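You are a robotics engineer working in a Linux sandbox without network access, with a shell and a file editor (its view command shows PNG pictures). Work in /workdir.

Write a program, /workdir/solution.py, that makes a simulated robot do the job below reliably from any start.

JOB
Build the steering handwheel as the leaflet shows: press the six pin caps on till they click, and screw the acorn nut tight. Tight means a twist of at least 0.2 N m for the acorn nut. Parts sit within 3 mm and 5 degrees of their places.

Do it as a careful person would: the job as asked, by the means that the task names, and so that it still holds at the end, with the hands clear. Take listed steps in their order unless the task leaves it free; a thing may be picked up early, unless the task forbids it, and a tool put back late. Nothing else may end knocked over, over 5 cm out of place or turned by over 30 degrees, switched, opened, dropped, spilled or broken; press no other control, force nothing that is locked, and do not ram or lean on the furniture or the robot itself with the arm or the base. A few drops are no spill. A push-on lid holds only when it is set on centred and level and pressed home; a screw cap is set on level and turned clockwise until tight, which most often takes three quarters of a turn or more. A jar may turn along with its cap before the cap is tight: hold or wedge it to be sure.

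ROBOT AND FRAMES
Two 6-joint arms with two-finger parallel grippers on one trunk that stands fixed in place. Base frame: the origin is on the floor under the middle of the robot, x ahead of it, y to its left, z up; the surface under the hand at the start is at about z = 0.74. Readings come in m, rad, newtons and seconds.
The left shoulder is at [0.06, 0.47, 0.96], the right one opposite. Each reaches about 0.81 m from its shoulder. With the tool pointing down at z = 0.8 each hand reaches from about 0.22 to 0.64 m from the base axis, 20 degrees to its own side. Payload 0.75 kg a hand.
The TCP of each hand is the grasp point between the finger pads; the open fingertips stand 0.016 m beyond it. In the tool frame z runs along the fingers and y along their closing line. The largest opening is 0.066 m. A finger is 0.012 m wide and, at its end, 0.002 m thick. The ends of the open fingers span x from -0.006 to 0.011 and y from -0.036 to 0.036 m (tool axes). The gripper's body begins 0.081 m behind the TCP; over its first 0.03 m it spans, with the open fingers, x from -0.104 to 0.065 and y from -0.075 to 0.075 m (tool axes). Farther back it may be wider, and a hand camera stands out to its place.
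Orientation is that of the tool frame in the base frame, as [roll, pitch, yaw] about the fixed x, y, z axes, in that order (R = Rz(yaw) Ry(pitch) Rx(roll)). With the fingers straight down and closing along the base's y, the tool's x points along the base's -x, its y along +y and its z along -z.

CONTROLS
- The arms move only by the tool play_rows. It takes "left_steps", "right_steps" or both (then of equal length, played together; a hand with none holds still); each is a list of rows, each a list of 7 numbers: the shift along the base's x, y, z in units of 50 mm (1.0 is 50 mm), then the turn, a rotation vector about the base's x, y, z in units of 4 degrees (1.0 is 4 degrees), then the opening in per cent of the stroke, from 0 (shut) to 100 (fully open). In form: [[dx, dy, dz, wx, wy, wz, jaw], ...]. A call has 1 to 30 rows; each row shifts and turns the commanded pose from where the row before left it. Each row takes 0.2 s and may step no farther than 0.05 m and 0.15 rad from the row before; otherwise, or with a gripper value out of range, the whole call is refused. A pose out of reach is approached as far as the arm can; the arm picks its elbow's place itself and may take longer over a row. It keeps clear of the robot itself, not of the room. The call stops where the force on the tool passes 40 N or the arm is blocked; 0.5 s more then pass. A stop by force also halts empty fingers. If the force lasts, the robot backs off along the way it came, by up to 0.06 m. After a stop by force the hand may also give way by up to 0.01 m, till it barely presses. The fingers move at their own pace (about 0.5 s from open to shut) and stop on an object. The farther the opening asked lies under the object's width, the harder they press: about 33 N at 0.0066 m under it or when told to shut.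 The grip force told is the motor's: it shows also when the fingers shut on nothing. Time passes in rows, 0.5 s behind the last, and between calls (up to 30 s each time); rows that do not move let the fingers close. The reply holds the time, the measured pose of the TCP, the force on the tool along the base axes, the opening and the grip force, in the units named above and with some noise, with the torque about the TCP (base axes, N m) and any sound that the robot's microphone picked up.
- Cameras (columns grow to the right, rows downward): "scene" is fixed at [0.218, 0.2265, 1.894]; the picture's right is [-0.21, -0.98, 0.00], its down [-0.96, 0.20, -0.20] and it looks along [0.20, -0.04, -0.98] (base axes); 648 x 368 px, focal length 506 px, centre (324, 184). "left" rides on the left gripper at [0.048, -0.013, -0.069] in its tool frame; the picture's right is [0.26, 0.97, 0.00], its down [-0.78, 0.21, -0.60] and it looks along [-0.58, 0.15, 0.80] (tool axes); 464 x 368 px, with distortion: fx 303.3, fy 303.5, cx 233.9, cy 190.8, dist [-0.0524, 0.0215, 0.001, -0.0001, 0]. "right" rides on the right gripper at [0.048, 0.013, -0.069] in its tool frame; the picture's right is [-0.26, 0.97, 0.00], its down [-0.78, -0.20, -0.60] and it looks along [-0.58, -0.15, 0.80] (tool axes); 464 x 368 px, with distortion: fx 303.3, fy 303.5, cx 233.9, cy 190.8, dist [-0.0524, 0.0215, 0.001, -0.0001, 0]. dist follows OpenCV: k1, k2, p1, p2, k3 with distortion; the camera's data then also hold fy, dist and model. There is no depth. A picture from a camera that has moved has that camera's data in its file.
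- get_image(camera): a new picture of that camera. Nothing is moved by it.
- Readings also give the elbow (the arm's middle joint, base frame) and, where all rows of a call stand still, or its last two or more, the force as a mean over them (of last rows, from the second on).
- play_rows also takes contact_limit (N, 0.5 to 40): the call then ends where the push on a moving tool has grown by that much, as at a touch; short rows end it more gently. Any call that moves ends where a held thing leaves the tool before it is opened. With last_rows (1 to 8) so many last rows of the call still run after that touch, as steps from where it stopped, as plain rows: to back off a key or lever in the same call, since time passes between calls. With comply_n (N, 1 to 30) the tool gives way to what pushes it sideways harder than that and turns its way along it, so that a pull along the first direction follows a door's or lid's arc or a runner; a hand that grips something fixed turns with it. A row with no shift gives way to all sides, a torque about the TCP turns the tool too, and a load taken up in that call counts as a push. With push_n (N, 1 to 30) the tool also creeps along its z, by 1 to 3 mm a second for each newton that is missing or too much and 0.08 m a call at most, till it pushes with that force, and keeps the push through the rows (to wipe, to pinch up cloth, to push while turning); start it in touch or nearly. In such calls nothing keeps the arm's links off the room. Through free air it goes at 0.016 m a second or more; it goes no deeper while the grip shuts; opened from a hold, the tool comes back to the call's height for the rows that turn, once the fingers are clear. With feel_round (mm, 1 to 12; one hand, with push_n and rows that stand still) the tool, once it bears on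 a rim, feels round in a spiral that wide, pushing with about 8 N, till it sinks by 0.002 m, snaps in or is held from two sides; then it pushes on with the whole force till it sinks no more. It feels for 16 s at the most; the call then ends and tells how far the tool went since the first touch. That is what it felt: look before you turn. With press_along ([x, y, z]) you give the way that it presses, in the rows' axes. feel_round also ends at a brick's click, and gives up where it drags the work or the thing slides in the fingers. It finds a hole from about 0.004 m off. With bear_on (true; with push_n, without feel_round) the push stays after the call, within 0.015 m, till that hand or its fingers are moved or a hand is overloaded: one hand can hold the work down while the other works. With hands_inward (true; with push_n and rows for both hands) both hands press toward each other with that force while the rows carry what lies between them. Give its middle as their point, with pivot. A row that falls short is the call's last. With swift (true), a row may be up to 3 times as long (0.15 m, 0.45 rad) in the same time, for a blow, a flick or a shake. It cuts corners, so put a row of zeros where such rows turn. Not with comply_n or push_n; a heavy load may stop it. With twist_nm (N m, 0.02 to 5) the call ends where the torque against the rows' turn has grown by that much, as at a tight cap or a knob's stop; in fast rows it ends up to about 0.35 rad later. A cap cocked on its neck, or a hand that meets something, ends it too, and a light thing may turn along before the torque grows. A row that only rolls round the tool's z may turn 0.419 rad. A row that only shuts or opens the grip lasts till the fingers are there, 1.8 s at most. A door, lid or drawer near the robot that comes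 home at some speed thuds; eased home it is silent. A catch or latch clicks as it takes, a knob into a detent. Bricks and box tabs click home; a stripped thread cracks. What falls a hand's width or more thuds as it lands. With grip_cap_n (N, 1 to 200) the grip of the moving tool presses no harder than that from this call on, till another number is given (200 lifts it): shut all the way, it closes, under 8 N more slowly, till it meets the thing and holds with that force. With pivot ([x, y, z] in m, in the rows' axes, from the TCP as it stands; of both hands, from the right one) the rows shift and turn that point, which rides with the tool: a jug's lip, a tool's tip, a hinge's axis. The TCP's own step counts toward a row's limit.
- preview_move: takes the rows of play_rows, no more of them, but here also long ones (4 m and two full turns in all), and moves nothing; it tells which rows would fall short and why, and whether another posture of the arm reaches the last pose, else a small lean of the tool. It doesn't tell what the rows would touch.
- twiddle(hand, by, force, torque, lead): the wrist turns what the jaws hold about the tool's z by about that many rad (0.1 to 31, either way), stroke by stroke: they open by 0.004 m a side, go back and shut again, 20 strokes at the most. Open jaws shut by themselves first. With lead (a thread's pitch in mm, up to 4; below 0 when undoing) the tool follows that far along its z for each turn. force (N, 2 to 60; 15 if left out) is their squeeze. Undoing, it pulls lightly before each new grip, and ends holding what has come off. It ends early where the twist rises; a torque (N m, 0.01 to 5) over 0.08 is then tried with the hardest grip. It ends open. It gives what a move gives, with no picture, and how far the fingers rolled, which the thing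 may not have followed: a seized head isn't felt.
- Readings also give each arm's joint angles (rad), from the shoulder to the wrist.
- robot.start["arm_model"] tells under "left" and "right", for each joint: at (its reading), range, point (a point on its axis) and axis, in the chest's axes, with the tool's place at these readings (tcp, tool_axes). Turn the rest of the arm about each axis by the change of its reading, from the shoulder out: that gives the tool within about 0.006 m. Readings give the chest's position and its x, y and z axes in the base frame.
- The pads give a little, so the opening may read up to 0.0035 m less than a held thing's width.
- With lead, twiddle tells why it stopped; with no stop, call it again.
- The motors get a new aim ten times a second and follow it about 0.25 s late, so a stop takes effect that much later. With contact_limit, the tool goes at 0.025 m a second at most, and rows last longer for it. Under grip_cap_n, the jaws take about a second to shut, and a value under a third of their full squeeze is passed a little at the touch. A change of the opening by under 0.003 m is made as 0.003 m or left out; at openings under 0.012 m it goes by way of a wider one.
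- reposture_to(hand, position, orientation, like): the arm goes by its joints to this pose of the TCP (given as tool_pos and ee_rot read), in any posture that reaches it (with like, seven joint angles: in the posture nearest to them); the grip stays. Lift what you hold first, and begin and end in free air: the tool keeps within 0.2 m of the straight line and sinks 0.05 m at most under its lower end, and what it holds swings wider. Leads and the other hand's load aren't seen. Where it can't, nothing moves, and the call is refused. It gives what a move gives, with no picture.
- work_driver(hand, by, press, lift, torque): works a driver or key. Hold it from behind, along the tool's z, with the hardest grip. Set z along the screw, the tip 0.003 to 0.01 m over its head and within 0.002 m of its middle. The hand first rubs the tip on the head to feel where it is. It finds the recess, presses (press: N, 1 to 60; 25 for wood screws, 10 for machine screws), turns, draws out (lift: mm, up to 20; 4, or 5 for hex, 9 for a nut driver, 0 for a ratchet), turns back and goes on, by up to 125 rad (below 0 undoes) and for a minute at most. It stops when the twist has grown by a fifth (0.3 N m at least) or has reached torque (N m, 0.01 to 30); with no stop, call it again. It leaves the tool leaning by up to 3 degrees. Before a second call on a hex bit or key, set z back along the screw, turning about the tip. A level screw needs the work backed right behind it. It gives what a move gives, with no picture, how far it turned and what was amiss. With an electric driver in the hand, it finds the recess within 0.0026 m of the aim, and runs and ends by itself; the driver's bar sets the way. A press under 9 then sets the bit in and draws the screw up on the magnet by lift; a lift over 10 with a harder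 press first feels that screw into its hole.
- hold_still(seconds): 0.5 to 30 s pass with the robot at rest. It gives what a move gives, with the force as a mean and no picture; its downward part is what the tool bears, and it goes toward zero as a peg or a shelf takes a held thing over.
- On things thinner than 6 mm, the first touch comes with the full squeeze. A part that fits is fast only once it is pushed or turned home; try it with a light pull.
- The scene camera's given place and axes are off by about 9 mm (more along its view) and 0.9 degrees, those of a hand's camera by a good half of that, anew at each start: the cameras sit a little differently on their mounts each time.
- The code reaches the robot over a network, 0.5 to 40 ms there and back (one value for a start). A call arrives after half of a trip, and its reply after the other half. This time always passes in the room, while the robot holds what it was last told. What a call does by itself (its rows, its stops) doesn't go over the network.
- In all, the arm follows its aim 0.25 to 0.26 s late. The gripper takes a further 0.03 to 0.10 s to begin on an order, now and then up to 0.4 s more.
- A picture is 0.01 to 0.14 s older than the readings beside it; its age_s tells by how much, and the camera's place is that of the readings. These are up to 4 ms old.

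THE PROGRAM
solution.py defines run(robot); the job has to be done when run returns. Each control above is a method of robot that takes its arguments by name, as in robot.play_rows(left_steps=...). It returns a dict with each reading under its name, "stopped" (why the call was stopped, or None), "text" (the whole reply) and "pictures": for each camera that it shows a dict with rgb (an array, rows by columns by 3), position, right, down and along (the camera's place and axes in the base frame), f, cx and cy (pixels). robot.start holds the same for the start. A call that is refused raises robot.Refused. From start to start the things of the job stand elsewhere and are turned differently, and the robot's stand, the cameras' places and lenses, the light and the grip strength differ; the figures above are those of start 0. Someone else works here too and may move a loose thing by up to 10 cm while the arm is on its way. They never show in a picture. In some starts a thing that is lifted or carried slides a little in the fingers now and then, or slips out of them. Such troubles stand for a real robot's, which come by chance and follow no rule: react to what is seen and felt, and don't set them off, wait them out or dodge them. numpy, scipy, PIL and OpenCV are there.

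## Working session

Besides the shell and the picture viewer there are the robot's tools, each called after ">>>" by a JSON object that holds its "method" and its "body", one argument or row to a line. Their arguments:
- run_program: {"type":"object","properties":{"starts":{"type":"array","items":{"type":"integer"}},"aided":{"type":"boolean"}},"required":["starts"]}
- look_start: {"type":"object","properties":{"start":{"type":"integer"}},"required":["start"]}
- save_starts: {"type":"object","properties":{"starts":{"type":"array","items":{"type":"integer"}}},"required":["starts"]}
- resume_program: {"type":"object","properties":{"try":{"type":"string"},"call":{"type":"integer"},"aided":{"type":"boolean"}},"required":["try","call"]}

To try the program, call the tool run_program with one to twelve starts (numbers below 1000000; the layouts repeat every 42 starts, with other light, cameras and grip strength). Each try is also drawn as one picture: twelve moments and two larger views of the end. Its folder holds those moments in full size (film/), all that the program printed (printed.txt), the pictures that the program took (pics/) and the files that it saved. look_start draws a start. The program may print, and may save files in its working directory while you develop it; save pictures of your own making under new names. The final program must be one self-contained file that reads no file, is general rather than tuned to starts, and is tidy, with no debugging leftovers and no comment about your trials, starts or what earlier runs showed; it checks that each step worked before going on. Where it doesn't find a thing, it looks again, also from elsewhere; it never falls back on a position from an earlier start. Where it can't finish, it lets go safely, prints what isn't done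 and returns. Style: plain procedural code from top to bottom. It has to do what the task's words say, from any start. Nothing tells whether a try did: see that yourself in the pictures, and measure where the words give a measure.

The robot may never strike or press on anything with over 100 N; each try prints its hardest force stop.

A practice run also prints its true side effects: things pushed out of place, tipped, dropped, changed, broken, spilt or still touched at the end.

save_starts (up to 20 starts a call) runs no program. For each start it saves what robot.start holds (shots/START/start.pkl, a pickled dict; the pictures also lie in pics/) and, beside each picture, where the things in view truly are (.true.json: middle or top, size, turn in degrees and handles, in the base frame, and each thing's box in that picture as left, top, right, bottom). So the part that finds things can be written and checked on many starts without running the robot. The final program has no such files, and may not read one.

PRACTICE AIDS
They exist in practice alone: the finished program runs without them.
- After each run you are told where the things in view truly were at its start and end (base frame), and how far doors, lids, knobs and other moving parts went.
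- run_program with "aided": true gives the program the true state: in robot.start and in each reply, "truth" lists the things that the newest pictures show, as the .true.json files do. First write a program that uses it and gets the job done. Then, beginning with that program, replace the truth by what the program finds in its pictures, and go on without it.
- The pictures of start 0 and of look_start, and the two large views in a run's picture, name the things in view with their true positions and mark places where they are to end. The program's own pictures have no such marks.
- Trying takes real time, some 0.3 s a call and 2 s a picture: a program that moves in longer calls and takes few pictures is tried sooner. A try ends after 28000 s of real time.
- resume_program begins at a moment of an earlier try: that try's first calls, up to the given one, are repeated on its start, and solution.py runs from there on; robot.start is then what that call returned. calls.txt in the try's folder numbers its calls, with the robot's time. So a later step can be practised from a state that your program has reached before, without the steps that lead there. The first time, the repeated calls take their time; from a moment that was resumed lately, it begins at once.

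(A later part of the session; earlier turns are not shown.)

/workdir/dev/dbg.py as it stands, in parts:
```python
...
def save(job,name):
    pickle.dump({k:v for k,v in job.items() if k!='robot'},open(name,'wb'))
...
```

>>> {"method": "run_program", "body": {
  "starts": [96,97,98,99,100,101,102,103,104,105,106,107]
}}

```text
start 96: the program ran to its end; ended at 1512 s after 1185 calls; force stops 0; side effects: none; picture: runs/043_start96/film.png
truly, at the start (base frame, m): wheel frame middle [0.475, -0.18, 0.767], turned -90.0 degrees; wheel spoke middle [0.347, -0.549, 0.749], turned -93.0 degrees; wheel spoke middle [0.295, -0.594, 0.749], turned 92.0 degrees; wheel spoke middle [0.413, -0.431, 0.749], turned 105.0 degrees; wheel spoke middle [0.478, -0.527, 0.749], turned -89.0 degrees; wheel spoke middle [0.55, -0.527, 0.749], turned -95.0 degrees; wheel spoke middle [0.601, -0.51, 0.749], turned -88.0 degrees; face ring middle [0.49, 0.155, 0.758], turned -90.0 degrees; hub plate middle [0.309, -0.368, 0.748], turned -90.0 degrees; pin cap middle [0.304, 0.288, 0.748], turned -17.0 degrees; pin cap middle [0.316, 0.229, 0.748], turned -12.0 degrees; pin cap middle [0.285, -0.111, 0.748], turned 81.0 degrees; pin cap middle [0.474, 0.364, 0.748], turned -61.0 degrees; pin cap middle [0.396, 0.347, 0.748], turned -36.0 degrees; pin cap middle [0.367, -0.006, 0.748], turned -136.0 degrees; acorn nut middle [0.643, -0.117, 0.753], turned 9.0 degrees
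truly, at the end (base frame, m): wheel frame middle [0.366, -0.16, 0.767], turned 172.0 degrees; wheel spoke middle [0.404, -0.254, 0.757], turned -68.0 degrees; wheel spoke middle [0.266, -0.147, 0.757], turned 173.0 degrees; wheel spoke middle [0.328, -0.066, 0.757], turned 112.0 degrees; wheel spoke middle [0.428, -0.08, 0.757], turned 52.0 degrees; wheel spoke middle [0.304, -0.24, 0.757], turned -128.0 degrees; wheel spoke middle [0.467, -0.174, 0.757], turned -8.0 degrees; face ring middle [0.366, -0.16, 0.77], turned 52.0 degrees; hub plate middle [0.365, -0.159, 0.774], turned -136.0 degrees; pin cap middle [0.407, -0.261, 0.782], turned 132.0 degrees; pin cap middle [0.299, -0.246, 0.782], turned 76.0 degrees; pin cap middle [0.432, -0.074, 0.782], turned 178.0 degrees; pin cap middle [0.325, -0.06, 0.782], turned -86.0 degrees; pin cap middle [0.258, -0.145, 0.782], turned -25.0 degrees; pin cap middle [0.473, -0.175, 0.782], turned 156.0 degrees; acorn nut middle [0.366, -0.16, 0.795], turned -20.0 degrees
The handwheel is built.

start 97: the program ran to its end; ended at 1638 s after 1273 calls; force stops 0; side effects: none; picture: runs/043_start97/film.png
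truly, at the start (base frame, m): wheel frame middle [0.481, -0.017, 0.767], turned -89.0 degrees; wheel spoke middle [0.34, -0.451, 0.749], turned 118.0 degrees; wheel spoke middle [0.519, -0.206, 0.749], turned -161.0 degrees; wheel spoke middle [0.463, -0.38, 0.749], turned -91.0 degrees; wheel spoke middle [0.509, -0.399, 0.749], turned -89.0 degrees; wheel spoke middle [0.558, -0.366, 0.749], turned -91.0 degrees; wheel spoke middle [0.595, -0.397, 0.749], turned -90.0 degrees; face ring middle [0.496, 0.304, 0.758], turned -93.0 degrees; hub plate middle [0.356, -0.228, 0.748], turned -138.0 degrees; pin cap middle [0.313, 0.54, 0.748], turned 28.0 degrees; pin cap middle [0.613, 0.139, 0.748], turned -174.0 degrees; pin cap middle [0.28, -0.054, 0.748], turned 72.0 degrees; pin cap middle [0.304, 0.145, 0.748], turned -142.0 degrees; pin cap middle [0.301, 0.444, 0.748], turned 82.0 degrees; pin cap middle [0.296, 0.094, 0.748], turned -135.0 degrees; acorn nut middle [0.306, 0.307, 0.753], turned -164.0 degrees
truly, at the end (base frame, m): wheel frame middle [0.372, -0.066, 0.767], turned 26.0 degrees; wheel spoke middle [0.38, 0.035, 0.757], turned 86.0 degrees; wheel spoke middle [0.456, -0.123, 0.757], turned -34.0 degrees; wheel spoke middle [0.281, -0.111, 0.757], turned -154.0 degrees; wheel spoke middle [0.365, -0.167, 0.757], turned -94.0 degrees; wheel spoke middle [0.288, -0.009, 0.757], turned 146.0 degrees; wheel spoke middle [0.464, -0.022, 0.757], turned 26.0 degrees; face ring middle [0.373, -0.066, 0.77], turned -34.0 degrees; hub plate middle [0.372, -0.066, 0.774], turned -125.0 degrees; pin cap middle [0.462, -0.127, 0.782], turned 98.0 degrees; pin cap middle [0.38, 0.042, 0.782], turned 73.0 degrees; pin cap middle [0.47, -0.019, 0.782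], turned 120.0 degrees; pin cap middle [0.282, -0.006, 0.782], turned -142.0 degrees; pin cap middle [0.364, -0.175, 0.782], turned 176.0 degrees; pin cap middle [0.275, -0.114, 0.782], turned -92.0 degrees; acorn nut middle [0.372, -0.066, 0.795], turned 168.0 degrees
The handwheel is built.

start 98: the program ran to its end; ended at 1521 s after 1132 calls; force stops 0; side effects: none; picture: runs/043_start98/film.png
truly, at the start (base frame, m): wheel frame middle [0.54, -0.119, 0.767], turned -90.0 degrees; wheel spoke middle [0.408, -0.512, 0.749], turned 73.0 degrees; wheel spoke middle [0.533, -0.291, 0.749], turned -12.0 degrees; wheel spoke middle [0.498, -0.465, 0.749], turned -101.0 degrees; wheel spoke middle [0.547, -0.462, 0.749], turned -90.0 degrees; wheel spoke middle [0.59, -0.427, 0.749], turned -86.0 degrees; wheel spoke middle [0.641, -0.449, 0.749], turned -83.0 degrees; face ring middle [0.527, 0.232, 0.758], turned -90.0 degrees; hub plate middle [0.363, -0.339, 0.748], turned -82.0 degrees; pin cap middle [0.318, 0.331, 0.748], turned 160.0 degrees; pin cap middle [0.355, 0.13, 0.748], turned 119.0 degrees; pin cap middle [0.359, 0.301, 0.748], turned -116.0 degrees; pin cap middle [0.331, 0.264, 0.748], turned -44.0 degrees; pin cap middle [0.335, 0.178, 0.748], turned -132.0 degrees; pin cap middle [0.498, 0.048, 0.748], turned 85.0 degrees; acorn nut middle [0.368, -0.153, 0.753], turned 179.0 degrees
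truly, at the end (base frame, m): wheel frame middle [0.429, -0.093, 0.767], turned -179.0 degrees; wheel spoke middle [0.479, -0.004, 0.757], turned 61.0 degrees; wheel spoke middle [0.327, -0.094, 0.757], turned -179.0 degrees; wheel spoke middle [0.481, -0.18, 0.757], turned -59.0 degrees; wheel spoke middle [0.377, -0.005, 0.757], turned 121.0 degrees; wheel spoke middle [0.379, -0.181, 0.757], turned -119.0 degrees; wheel spoke middle [0.531, -0.092, 0.757], turned 1.0 degrees; face ring middle [0.429, -0.093, 0.77], turned 60.0 degrees; hub plate middle [0.428, -0.093, 0.774], turned -128.0 degrees; pin cap middle [0.482, 0.002, 0.782], turned 42.0 degrees; pin cap middle [0.373, 0.0, 0.782], turned 79.0 degrees; pin cap middle [0.484, -0.186, 0.782], turned 64.0 degrees; pin cap middle [0.537, -0.091, 0.782], turned -158.0 degrees; pin cap middle [0.32, -0.094, 0.782], turned -85.0 degrees; pin cap middle [0.376, -0.187, 0.782], turned -123.0 degrees; acorn nut middle [0.429, -0.093, 0.795], turned 114.0 degrees
The handwheel is built.

start 99: the program ran to its end; ended at 1498 s after 1172 calls; force stops 0; side effects: none; picture: runs/043_start99/film.png
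truly, at the start (base frame, m): wheel frame middle [0.493, -0.014, 0.767], turned -87.0 degrees; wheel spoke middle [0.287, -0.376, 0.749], turned 124.0 degrees; wheel spoke middle [0.397, -0.362, 0.749], turned -91.0 degrees; wheel spoke middle [0.434, -0.315, 0.749], turned -93.0 degrees; wheel spoke middle [0.496, -0.473, 0.749], turned 89.0 degrees; wheel spoke middle [0.549, -0.299, 0.749], turned -89.0 degrees; wheel spoke middle [0.599, -0.394, 0.749], turned -87.0 degrees; face ring middle [0.504, 0.269, 0.758], turned -90.0 degrees; hub plate middle [0.329, -0.232, 0.748], turned -178.0 degrees; pin cap middle [0.321, 0.384, 0.748], turned 163.0 degrees; pin cap middle [0.283, 0.19, 0.748], turned -165.0 degrees; pin cap middle [0.363, 0.476, 0.748], turned -19.0 degrees; pin cap middle [0.32, 0.065, 0.748], turned -24.0 degrees; pin cap middle [0.306, 0.465, 0.748], turned -144.0 degrees; pin cap middle [0.405, -0.198, 0.748], turned 88.0 degrees; acorn nut middle [0.345, 0.201, 0.753], turned 81.0 degrees
truly, at the end (base frame, m): wheel frame middle [0.353, -0.073, 0.767], turned 76.0 degrees; wheel spoke middle [0.281, -0.003, 0.757], turned 136.0 degrees; wheel spoke middle [0.451, -0.045, 0.757], turned 16.0 degrees; wheel spoke middle [0.328, -0.17, 0.757], turned -104.0 degrees; wheel spoke middle [0.426, -0.143, 0.757], turned -44.0 degrees; wheel spoke middle [0.378, 0.026, 0.757], turned 76.0 degrees; wheel spoke middle [0.255, -0.1, 0.757], turned -164.0 degrees; face ring middle [0.353, -0.073, 0.77], turned 136.0 degrees; hub plate middle [0.352, -0.073, 0.774], turned 100.0 degrees; pin cap middle [0.275, 0.003, 0.782], turned 96.0 degrees; pin cap middle [0.327, -0.178, 0.782], turned -96.0 degrees; pin cap middle [0.457, -0.043, 0.782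], turned 137.0 degrees; pin cap middle [0.379, 0.033, 0.782], turned 80.0 degrees; pin cap middle [0.248, -0.103, 0.782], turned 6.0 degrees; acorn nut middle [0.353, -0.073, 0.795], turned 39.0 degrees; ring rest middle [0.504, 0.268, 0.747], turned -90.0 degrees
The handwheel is built.

start 100: the program ran to its end; ended at 1601 s after 1242 calls; force stops 0; side effects: none; picture: runs/043_start100/film.png
truly, at the start (base frame, m): wheel frame middle [0.59, -0.126, 0.767], turned 87.0 degrees; wheel spoke middle [0.247, -0.461, 0.749], turned -97.0 degrees; wheel spoke middle [0.307, -0.481, 0.749], turned -88.0 degrees; wheel spoke middle [0.407, -0.416, 0.749], turned -93.0 degrees; wheel spoke middle [0.473, -0.485, 0.749], turned -89.0 degrees; wheel spoke middle [0.31, -0.169, 0.749], turned 123.0 degrees; wheel spoke middle [0.545, -0.389, 0.749], turned 89.0 degrees; face ring middle [0.461, 0.212, 0.758], turned -90.0 degrees; hub plate middle [0.313, -0.31, 0.748], turned -98.0 degrees; pin cap middle [0.326, 0.056, 0.748], turned 153.0 degrees; pin cap middle [0.377, -0.027, 0.748], turned 49.0 degrees; pin cap middle [0.304, 0.268, 0.748], turned -121.0 degrees; pin cap middle [0.286, 0.031, 0.748], turned -123.0 degrees; pin cap middle [0.419, 0.025, 0.748], turned 14.0 degrees; pin cap middle [0.225, 0.107, 0.748], turned 179.0 degrees; acorn nut middle [0.277, 0.138, 0.753], turned 169.0 degrees
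truly, at the end (base frame, m): wheel frame middle [0.346, -0.108, 0.767], turned -153.0 degrees; wheel spoke middle [0.436, -0.061, 0.757], turned 27.0 degrees; wheel spoke middle [0.26, -0.053, 0.757], turned 147.0 degrees; wheel spoke middle [0.35, -0.007, 0.757], turned 87.0 degrees; wheel spoke middle [0.431, -0.163, 0.757], turned -33.0 degrees; wheel spoke middle [0.34, -0.209, 0.757], turned -93.0 degrees; wheel spoke middle [0.255, -0.154, 0.757], turned -153.0 degrees; face ring middle [0.345, -0.107, 0.77], turned 147.0 degrees; hub plate middle [0.346, -0.107, 0.774], turned -160.0 degrees; pin cap middle [0.351, 0.001, 0.782], turned 146.0 degrees; pin cap middle [0.34, -0.216, 0.782], turned 8.0 degrees; pin cap middle [0.254, -0.049, 0.782], turned -144.0 degrees; pin cap middle [0.249, -0.157, 0.782], turned -164.0 degrees; pin cap middle [0.437, -0.166, 0.782], turned -102.0 degrees; pin cap middle [0.442, -0.058, 0.782], turned 121.0 degrees; acorn nut middle [0.346, -0.108, 0.795], turned 49.0 degrees
The handwheel is built.

start 101: the program ran to its end; ended at 1539 s after 1206 calls; force stops 0; side effects: none; picture: runs/043_start101/film.png
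truly, at the start (base frame, m): wheel frame middle [0.547, -0.044, 0.767], turned -92.0 degrees; wheel spoke middle [0.359, -0.377, 0.749], turned -104.0 degrees; wheel spoke middle [0.436, -0.407, 0.749], turned -89.0 degrees; wheel spoke middle [0.5, -0.427, 0.749], turned -85.0 degrees; wheel spoke middle [0.546, -0.427, 0.749], turned -89.0 degrees; wheel spoke middle [0.601, -0.402, 0.749], turned -88.0 degrees; wheel spoke middle [0.654, -0.457, 0.749], turned -83.0 degrees; face ring middle [0.532, 0.242, 0.758], turned -90.0 degrees; hub plate middle [0.499, -0.264, 0.748], turned -94.0 degrees; pin cap middle [0.337, 0.161, 0.748], turned 170.0 degrees; pin cap middle [0.503, 0.438, 0.748], turned 19.0 degrees; pin cap middle [0.448, 0.463, 0.748], turned 130.0 degrees; pin cap middle [0.356, 0.122, 0.748], turned 46.0 degrees; pin cap middle [0.385, -0.018, 0.748], turned -31.0 degrees; pin cap middle [0.349, 0.027, 0.748], turned 34.0 degrees; acorn nut middle [0.395, -0.223, 0.753], turned -48.0 degrees
truly, at the end (base frame, m): wheel frame middle [0.419, -0.078, 0.767], turned 177.0 degrees; wheel spoke middle [0.319, -0.072, 0.757], turned 177.0 degrees; wheel spoke middle [0.475, 0.007, 0.757], turned 57.0 degrees; wheel spoke middle [0.465, -0.168, 0.757], turned -63.0 degrees; wheel spoke middle [0.364, -0.163, 0.757], turned -123.0 degrees; wheel spoke middle [0.521, -0.083, 0.757], turned -3.0 degrees; wheel spoke middle [0.374, 0.013, 0.757], turned 117.0 degrees; face ring middle [0.419, -0.078, 0.77], turned 117.0 degrees; hub plate middle [0.419, -0.078, 0.774], turned -175.0 degrees; pin cap middle [0.311, -0.072, 0.782], turned -176.0 degrees; pin cap middle [0.37, 0.019, 0.782], turned 20.0 degrees; pin cap middle [0.468, -0.175, 0.782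], turned -144.0 degrees; pin cap middle [0.528, -0.084, 0.782], turned -105.0 degrees; pin cap middle [0.479, 0.013, 0.782], turned 48.0 degrees; pin cap middle [0.36, -0.169, 0.782], turned 163.0 degrees; acorn nut middle [0.419, -0.078, 0.795], turned -70.0 degrees
The handwheel is built.

start 102: the program ran to its end; ended at 1447 s after 1095 calls; force stops 0; side effects: none; picture: runs/043_start102/film.png
truly, at the start (base frame, m): wheel frame middle [0.477, -0.198, 0.767], turned -89.0 degrees; wheel spoke middle [0.404, -0.519, 0.749], turned -106.0 degrees; wheel spoke middle [0.492, -0.357, 0.749], turned -3.0 degrees; wheel spoke middle [0.33, -0.471, 0.749], turned 80.0 degrees; wheel spoke middle [0.494, -0.562, 0.749], turned -77.0 degrees; wheel spoke middle [0.559, -0.468, 0.749], turned 90.0 degrees; wheel spoke middle [0.61, -0.482, 0.749], turned -94.0 degrees; face ring middle [0.481, 0.189, 0.758], turned -105.0 degrees; hub plate middle [0.293, -0.306, 0.748], turned 88.0 degrees; pin cap middle [0.292, 0.352, 0.748], turned -71.0 degrees; pin cap middle [0.285, 0.293, 0.748], turned -55.0 degrees; pin cap middle [0.359, -0.015, 0.748], turned 24.0 degrees; pin cap middle [0.287, 0.054, 0.748], turned 171.0 degrees; pin cap middle [0.441, 0.009, 0.748], turned 109.0 degrees; pin cap middle [0.607, -0.033, 0.748], turned 43.0 degrees; acorn nut middle [0.298, -0.183, 0.753], turned -106.0 degrees
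truly, at the end (base frame, m): wheel frame middle [0.35, -0.123, 0.767], turned 177.0 degrees; wheel spoke middle [0.295, -0.209, 0.757], turned -123.0 degrees; wheel spoke middle [0.249, -0.119, 0.757], turned 177.0 degrees; wheel spoke middle [0.452, -0.128, 0.757], turned -3.0 degrees; wheel spoke middle [0.304, -0.034, 0.757], turned 117.0 degrees; wheel spoke middle [0.404, -0.038, 0.757], turned 57.0 degrees; wheel spoke middle [0.397, -0.214, 0.757], turned -63.0 degrees; face ring middle [0.35, -0.123, 0.77], turned -2.0 degrees; hub plate middle [0.351, -0.123, 0.774], turned -34.0 degrees; pin cap middle [0.4, -0.22, 0.782], turned 13.0 degrees; pin cap middle [0.458, -0.129, 0.782], turned 161.0 degrees; pin cap middle [0.241, -0.118, 0.782], turned -95.0 degrees; pin cap middle [0.409, -0.032, 0.782], turned 110.0 degrees; pin cap middle [0.3, -0.027, 0.782], turned 118.0 degrees; pin cap middle [0.291, -0.215, 0.782], turned 56.0 degrees; acorn nut middle [0.35, -0.123, 0.795], turned -160.0 degrees
The handwheel is built.

start 103: the program ran to its end; ended at 1457 s after 1117 calls; force stops 0; side effects: none; picture: runs/043_start103/film.png
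truly, at the start (base frame, m): wheel frame middle [0.428, -0.017, 0.767], turned -91.0 degrees; wheel spoke middle [0.274, -0.363, 0.749], turned -96.0 degrees; wheel spoke middle [0.344, -0.352, 0.749], turned -93.0 degrees; wheel spoke middle [0.401, -0.372, 0.749], turned -94.0 degrees; wheel spoke middle [0.463, -0.332, 0.749], turned -89.0 degrees; wheel spoke middle [0.521, -0.485, 0.749], turned -88.0 degrees; wheel spoke middle [0.534, -0.303, 0.749], turned 74.0 degrees; face ring middle [0.447, 0.323, 0.758], turned -90.0 degrees; hub plate middle [0.261, -0.206, 0.748], turned 98.0 degrees; pin cap middle [0.292, 0.202, 0.748], turned -114.0 degrees; pin cap middle [0.283, 0.37, 0.748], turned 48.0 degrees; pin cap middle [0.527, 0.153, 0.748], turned -167.0 degrees; pin cap middle [0.24, -0.086, 0.748], turned -147.0 degrees; pin cap middle [0.337, 0.158, 0.748], turned 167.0 degrees; pin cap middle [0.26, 0.128, 0.748], turned 138.0 degrees; acorn nut middle [0.391, -0.185, 0.753], turned -107.0 degrees
truly, at the end (base frame, m): wheel frame middle [0.353, -0.065, 0.767], turned -43.0 degrees; wheel spoke middle [0.427, -0.134, 0.757], turned -43.0 degrees; wheel spoke middle [0.256, -0.095, 0.757], turned -163.0 degrees; wheel spoke middle [0.376, 0.034, 0.757], turned 77.0 degrees; wheel spoke middle [0.33, -0.164, 0.757], turned -103.0 degrees; wheel spoke middle [0.279, 0.004, 0.757], turned 137.0 degrees; wheel spoke middle [0.45, -0.035, 0.757], turned 17.0 degrees; face ring middle [0.353, -0.065, 0.77], turned 77.0 degrees; hub plate middle [0.352, -0.065, 0.774], turned 117.0 degrees; pin cap middle [0.432, -0.139, 0.782], turned 72.0 degrees; pin cap middle [0.457, -0.034, 0.782], turned -119.0 degrees; pin cap middle [0.377, 0.04, 0.782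], turned 161.0 degrees; pin cap middle [0.274, 0.009, 0.782], turned -97.0 degrees; pin cap middle [0.249, -0.097, 0.782], turned -39.0 degrees; pin cap middle [0.328, -0.171, 0.782], turned -150.0 degrees; acorn nut middle [0.353, -0.065, 0.795], turned -54.0 degrees
The handwheel is built.

start 104: the program ran to its end; ended at 1951 s after 1654 calls; force stops 0; side effects: none; picture: runs/043_start104/film.png
truly, at the start (base frame, m): wheel frame middle [0.448, -0.131, 0.767], turned -90.0 degrees; wheel spoke middle [0.303, -0.448, 0.749], turned -100.0 degrees; wheel spoke middle [0.392, -0.47, 0.749], turned -91.0 degrees; wheel spoke middle [0.445, -0.469, 0.749], turned -89.0 degrees; wheel spoke middle [0.494, -0.395, 0.749], turned -81.0 degrees; wheel spoke middle [0.547, -0.458, 0.749], turned -91.0 degrees; wheel spoke middle [0.601, -0.553, 0.749], turned -98.0 degrees; face ring middle [0.479, 0.232, 0.758], turned -87.0 degrees; hub plate middle [0.394, -0.315, 0.748], turned -5.0 degrees; pin cap middle [0.332, 0.054, 0.748], turned -135.0 degrees; pin cap middle [0.276, -0.014, 0.748], turned 51.0 degrees; pin cap middle [0.625, -0.048, 0.748], turned 73.0 degrees; pin cap middle [0.313, 0.236, 0.748], turned 59.0 degrees; pin cap middle [0.561, 0.028, 0.748], turned -134.0 degrees; pin cap middle [0.325, 0.164, 0.748], turned 88.0 degrees; acorn nut middle [0.269, -0.079, 0.753], turned -179.0 degrees
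truly, at the end (base frame, m): wheel frame middle [0.362, -0.078, 0.767], turned -102.0 degrees; wheel spoke middle [0.438, -0.146, 0.757], turned -42.0 degrees; wheel spoke middle [0.384, 0.022, 0.757], turned 78.0 degrees; wheel spoke middle [0.266, -0.108, 0.757], turned -162.0 degrees; wheel spoke middle [0.341, -0.176, 0.757], turned -102.0 degrees; wheel spoke middle [0.288, -0.01, 0.757], turned 138.0 degrees; wheel spoke middle [0.46, -0.047, 0.757], turned 18.0 degrees; face ring middle [0.363, -0.078, 0.77], turned -42.0 degrees; hub plate middle [0.362, -0.078, 0.774], turned -110.0 degrees; pin cap middle [0.34, -0.184, 0.782], turned 22.0 degrees; pin cap middle [0.443, -0.151, 0.782], turned 49.0 degrees; pin cap middle [0.466, -0.044, 0.782], turned 110.0 degrees; pin cap middle [0.259, -0.111, 0.782], turned 60.0 degrees; pin cap middle [0.385, 0.028, 0.782], turned -84.0 degrees; pin cap middle [0.282, -0.005, 0.782], turned 95.0 degrees; acorn nut middle [0.362, -0.078, 0.795], turned -20.0 degrees
The handwheel is built.

start 105: the program ran to its end; ended at 1447 s after 1107 calls; force stops 0; side effects: none; picture: runs/043_start105/film.png
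truly, at the start (base frame, m): wheel frame middle [0.551, -0.081, 0.767], turned -180.0 degrees; wheel spoke middle [0.308, -0.52, 0.749], turned -67.0 degrees; wheel spoke middle [0.38, -0.327, 0.749], turned -81.0 degrees; wheel spoke middle [0.447, -0.376, 0.749], turned -93.0 degrees; wheel spoke middle [0.496, -0.316, 0.749], turned -88.0 degrees; wheel spoke middle [0.548, -0.332, 0.749], turned -93.0 degrees; wheel spoke middle [0.604, -0.384, 0.749], turned 80.0 degrees; face ring middle [0.509, 0.264, 0.758], turned -90.0 degrees; hub plate middle [0.349, -0.153, 0.748], turned -82.0 degrees; pin cap middle [0.341, 0.309, 0.748], turned -25.0 degrees; pin cap middle [0.326, 0.367, 0.748], turned 87.0 degrees; pin cap middle [0.299, 0.124, 0.748], turned -139.0 degrees; pin cap middle [0.305, -0.018, 0.748], turned 60.0 degrees; pin cap middle [0.344, 0.078, 0.748], turned 99.0 degrees; pin cap middle [0.364, 0.415, 0.748], turned -16.0 degrees; acorn nut middle [0.473, 0.096, 0.753], turned -100.0 degrees
truly, at the end (base frame, m): wheel frame middle [0.363, -0.056, 0.767], turned 154.0 degrees; wheel spoke middle [0.279, -0.112, 0.757], turned -146.0 degrees; wheel spoke middle [0.356, 0.045, 0.757], turned 94.0 degrees; wheel spoke middle [0.454, -0.101, 0.757], turned -26.0 degrees; wheel spoke middle [0.272, -0.011, 0.757], turned 154.0 degrees; wheel spoke middle [0.447, 0.001, 0.757], turned 34.0 degrees; wheel spoke middle [0.37, -0.157, 0.757], turned -86.0 degrees; face ring middle [0.363, -0.056, 0.77], turned 34.0 degrees; hub plate middle [0.363, -0.056, 0.774], turned -160.0 degrees; pin cap middle [0.46, -0.104, 0.782], turned 129.0 degrees; pin cap middle [0.37, -0.164, 0.782], turned 172.0 degrees; pin cap middle [0.356, 0.052, 0.782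], turned -148.0 degrees; pin cap middle [0.266, -0.008, 0.782], turned 113.0 degrees; pin cap middle [0.273, -0.116, 0.782], turned 60.0 degrees; ring rest middle [0.507, 0.264, 0.747], turned -90.0 degrees
The handwheel is built.

start 106: the program ran to its end; ended at 1574 s after 1216 calls; force stops 2, the hardest at 42 N; side effects: none; picture: runs/043_start106/film.png
truly, at the start (base frame, m): wheel frame middle [0.525, 0.02, 0.767], turned -90.0 degrees; wheel spoke middle [0.37, -0.332, 0.749], turned 76.0 degrees; wheel spoke middle [0.44, -0.334, 0.749], turned -93.0 degrees; wheel spoke middle [0.498, -0.325, 0.749], turned -91.0 degrees; wheel spoke middle [0.548, -0.313, 0.749], turned -88.0 degrees; wheel spoke middle [0.591, -0.336, 0.749], turned -94.0 degrees; wheel spoke middle [0.639, -0.343, 0.749], turned -88.0 degrees; face ring middle [0.563, 0.392, 0.758], turned -95.0 degrees; hub plate middle [0.501, -0.164, 0.748], turned -95.0 degrees; pin cap middle [0.384, 0.183, 0.748], turned 130.0 degrees; pin cap middle [0.356, 0.103, 0.748], turned -110.0 degrees; pin cap middle [0.373, 0.55, 0.748], turned 7.0 degrees; pin cap middle [0.339, 0.184, 0.748], turned 24.0 degrees; pin cap middle [0.334, -0.044, 0.748], turned -13.0 degrees; pin cap middle [0.499, 0.221, 0.748], turned -62.0 degrees; acorn nut middle [0.446, 0.19, 0.753], turned 149.0 degrees
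truly, at the end (base frame, m): wheel frame middle [0.404, -0.052, 0.767], turned 85.0 degrees; wheel spoke middle [0.495, -0.009, 0.757], turned 25.0 degrees; wheel spoke middle [0.32, 0.005, 0.757], turned 145.0 degrees; wheel spoke middle [0.395, -0.154, 0.757], turned -95.0 degrees; wheel spoke middle [0.313, -0.095, 0.757], turned -154.0 degrees; wheel spoke middle [0.412, 0.049, 0.757], turned 85.0 degrees; wheel spoke middle [0.487, -0.11, 0.757], turned -35.0 degrees; face ring middle [0.404, -0.052, 0.77], turned -35.0 degrees; hub plate middle [0.403, -0.052, 0.774], turned 123.0 degrees; pin cap middle [0.306, -0.098, 0.782], turned -162.0 degrees; pin cap middle [0.395, -0.16, 0.782], turned 75.0 degrees; pin cap middle [0.493, -0.114, 0.782], turned -178.0 degrees; pin cap middle [0.413, 0.056, 0.782], turned -126.0 degrees; acorn nut middle [0.404, -0.052, 0.795], turned 138.0 degrees; ring rest middle [0.562, 0.392, 0.747], turned -96.0 degrees
The handwheel is built.

start 107: the program ran to its end; ended at 1385 s after 1038 calls; force stops 0; side effects: none; picture: runs/043_start107/film.png
truly, at the start (base frame, m): wheel frame middle [0.497, -0.027, 0.767], turned -90.0 degrees; wheel spoke middle [0.402, -0.412, 0.749], turned -82.0 degrees; wheel spoke middle [0.322, -0.356, 0.749], turned 104.0 degrees; wheel spoke middle [0.454, -0.38, 0.749], turned -95.0 degrees; wheel spoke middle [0.511, -0.358, 0.749], turned -91.0 degrees; wheel spoke middle [0.547, -0.358, 0.749], turned -91.0 degrees; wheel spoke middle [0.599, -0.31, 0.749], turned -86.0 degrees; face ring middle [0.469, 0.287, 0.758], turned -89.0 degrees; hub plate middle [0.38, -0.207, 0.748], turned -92.0 degrees; pin cap middle [0.312, 0.322, 0.748], turned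 -136.0 degrees; pin cap middle [0.478, 0.465, 0.748], turned -69.0 degrees; pin cap middle [0.336, 0.098, 0.748], turned -59.0 degrees; pin cap middle [0.317, 0.207, 0.748], turned -92.0 degrees; pin cap middle [0.281, 0.254, 0.748], turned 93.0 degrees; pin cap middle [0.326, 0.033, 0.748], turned -48.0 degrees; acorn nut middle [0.369, 0.506, 0.753], turned -158.0 degrees
truly, at the end (base frame, m): wheel frame middle [0.383, -0.073, 0.767], turned 139.0 degrees; wheel spoke middle [0.288, -0.106, 0.757], turned -161.0 degrees; wheel spoke middle [0.403, 0.027, 0.757], turned 79.0 degrees; wheel spoke middle [0.459, -0.14, 0.757], turned -41.0 degrees; wheel spoke middle [0.479, -0.04, 0.757], turned 19.0 degrees; wheel spoke middle [0.364, -0.172, 0.757], turned -101.0 degrees; wheel spoke middle [0.306, -0.006, 0.757], turned 139.0 degrees; face ring middle [0.383, -0.073, 0.77], turned 19.0 degrees; hub plate middle [0.383, -0.073, 0.774], turned -140.0 degrees; pin cap middle [0.465, -0.144, 0.782], turned 63.0 degrees; pin cap middle [0.301, -0.002, 0.782], turned -4.0 degrees; pin cap middle [0.362, -0.18, 0.782], turned 88.0 degrees; pin cap middle [0.28, -0.109, 0.782], turned -72.0 degrees; pin cap middle [0.485, -0.038, 0.782], turned -53.0 degrees; pin cap middle [0.404, 0.033, 0.782], turned -121.0 degrees; acorn nut middle [0.383, -0.073, 0.795], turned 161.0 degrees
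The handwheel is built.
```

```bash
cd /workdir; cmp solution.py dev/old/solution_043.py && echo same; ls runs/043_start106 runs/043_start106/film; head -5 runs/043_start106/calls.txt | cut -c1-250; for s in $(seq 96 107); do echo "== $s $(cat runs/043_start$s/printed.txt | tr '\n' ' ')"; grep -i "left the tool\|force on\|thud\|snap\|pop\|nothing" runs/043_start$s/calls.txt | cut -c1-150 | head -12; done
```

```text
same
runs/043_start106:
calls.txt
film
film.png
pics
printed.txt
solution.py

runs/043_start106/film:
00_0s.png
01_43s.png
02_92s.png
03_164s.png
04_231s.png
05_361s.png
06_497s.png
07_761s.png
08_890s.png
09_1039s.png
10_1357s.png
11_1574s.png
1 2.3 s play_rows
2 4.3 s play_rows
3 4.3 s get_image
4 5.7 s play_rows
5 5.7 s get_image
== 96 The handwheel is built. 
== 97 The handwheel is built. 
== 98 The handwheel is built. 
== 99 The handwheel is built. 
== 100 The handwheel is built. 
== 101 The handwheel is built. 
== 102 The handwheel is built. 
== 103 The handwheel is built. 
== 104 The handwheel is built. 
== 105 The handwheel is built. 
== 106 The handwheel is built. 
== 107 The handwheel is built. 
```

View /workdir/runs/043_start106/film.png

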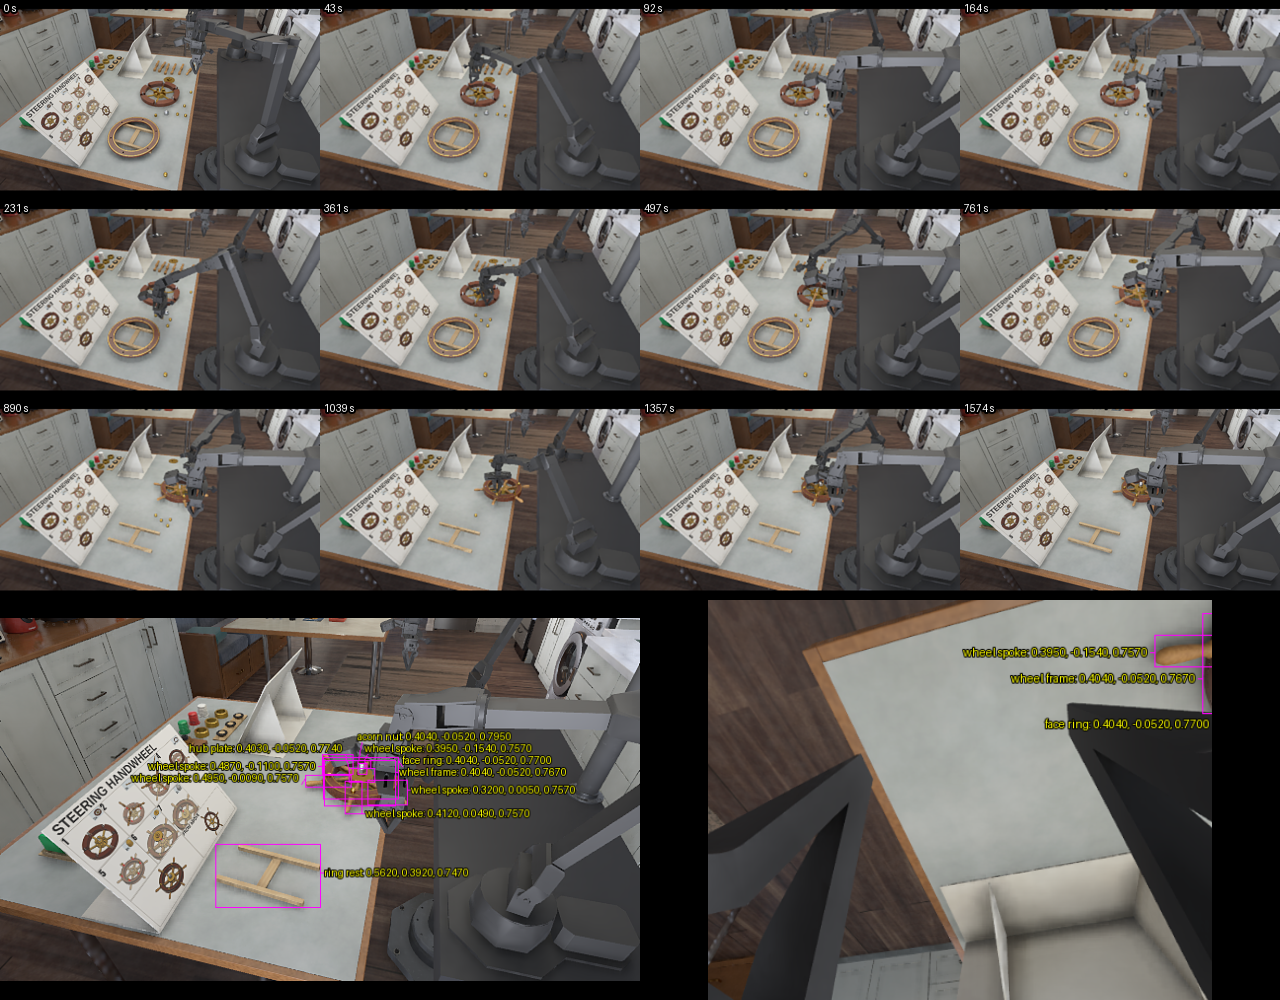

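```bash
cd /workdir && cmp solution.py dev/old/solution_043.py && echo same && for s in 99 104 105 106; do echo == $s; ls runs/043_start$s; ls runs/043_start$s/pics | grep png | tail -14; cat runs/043_start$s/printed.txt | tail -20; done
```

```text
same
== 99
calls.txt
film
film.png
pics
printed.txt
solution.py
921_right.png
923_right.png
934_right.png
937_right.png
939_right.png
950_right.png
956_left.png
958_left.png
967_left.png
972_left.png
983_left.png
994_left.png
997_right.png
999_right.png
The handwheel is built.
== 104
calls.txt
film
film.png
pics
printed.txt
solution.py
898_right.png
903_right.png
914_right.png
918_right.png
930_right.png
935_right.png
945_right.png
949_right.png
972_right.png
974_right.png
978_right.png
980_right.png
991_right.png
995_right.png
The handwheel is built.
== 105
calls.txt
film
film.png
pics
printed.txt
solution.py
913_right.png
915_right.png
925_right.png
929_right.png
940_right.png
951_right.png
953_right.png
955_right.png
967_right.png
969_right.png
971_right.png
983_right.png
988_left.png
990_left.png
The handwheel is built.
== 106
calls.txt
film
film.png
pics
printed.txt
solution.py
907_left.png
909_left.png
920_left.png
925_left.png
936_left.png
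946_left.png
949_left.png
951_left.png
961_left.png
966_left.png
976_left.png
990_left.png
994_right.png
996_right.png
The handwheel is built.
```

```bash
cd /workdir && cat > /tmp/mont.py <<'E'
import sys,glob,os
from PIL import Image, ImageDraw
s=sys.argv[1]
fs=sorted(glob.glob(f'runs/043_start{s}/pics/*.png'),key=lambda f:int(os.path.basename(f).split('_')[0]))
fs=fs[-12:]
W,H=464,368
im=Image.new('RGB',(W*4,H*3))
for i,f in enumerate(fs):
    p=Image.open(f).convert('RGB'); p.thumbnail((W,H))
    ImageDraw.Draw(p).text((4,4),os.path.basename(f),fill=(255,0,0))
    im.paste(p,((i%4)*W,(i//4)*H))
im.save(f'/tmp/last_{s}.png')
E
for s in 99 104 105 106; do python3 /tmp/mont.py $s; done; ls /tmp/last_*
```

```text
/tmp/last_104.png
/tmp/last_105.png
/tmp/last_106.png
/tmp/last_99.png
```

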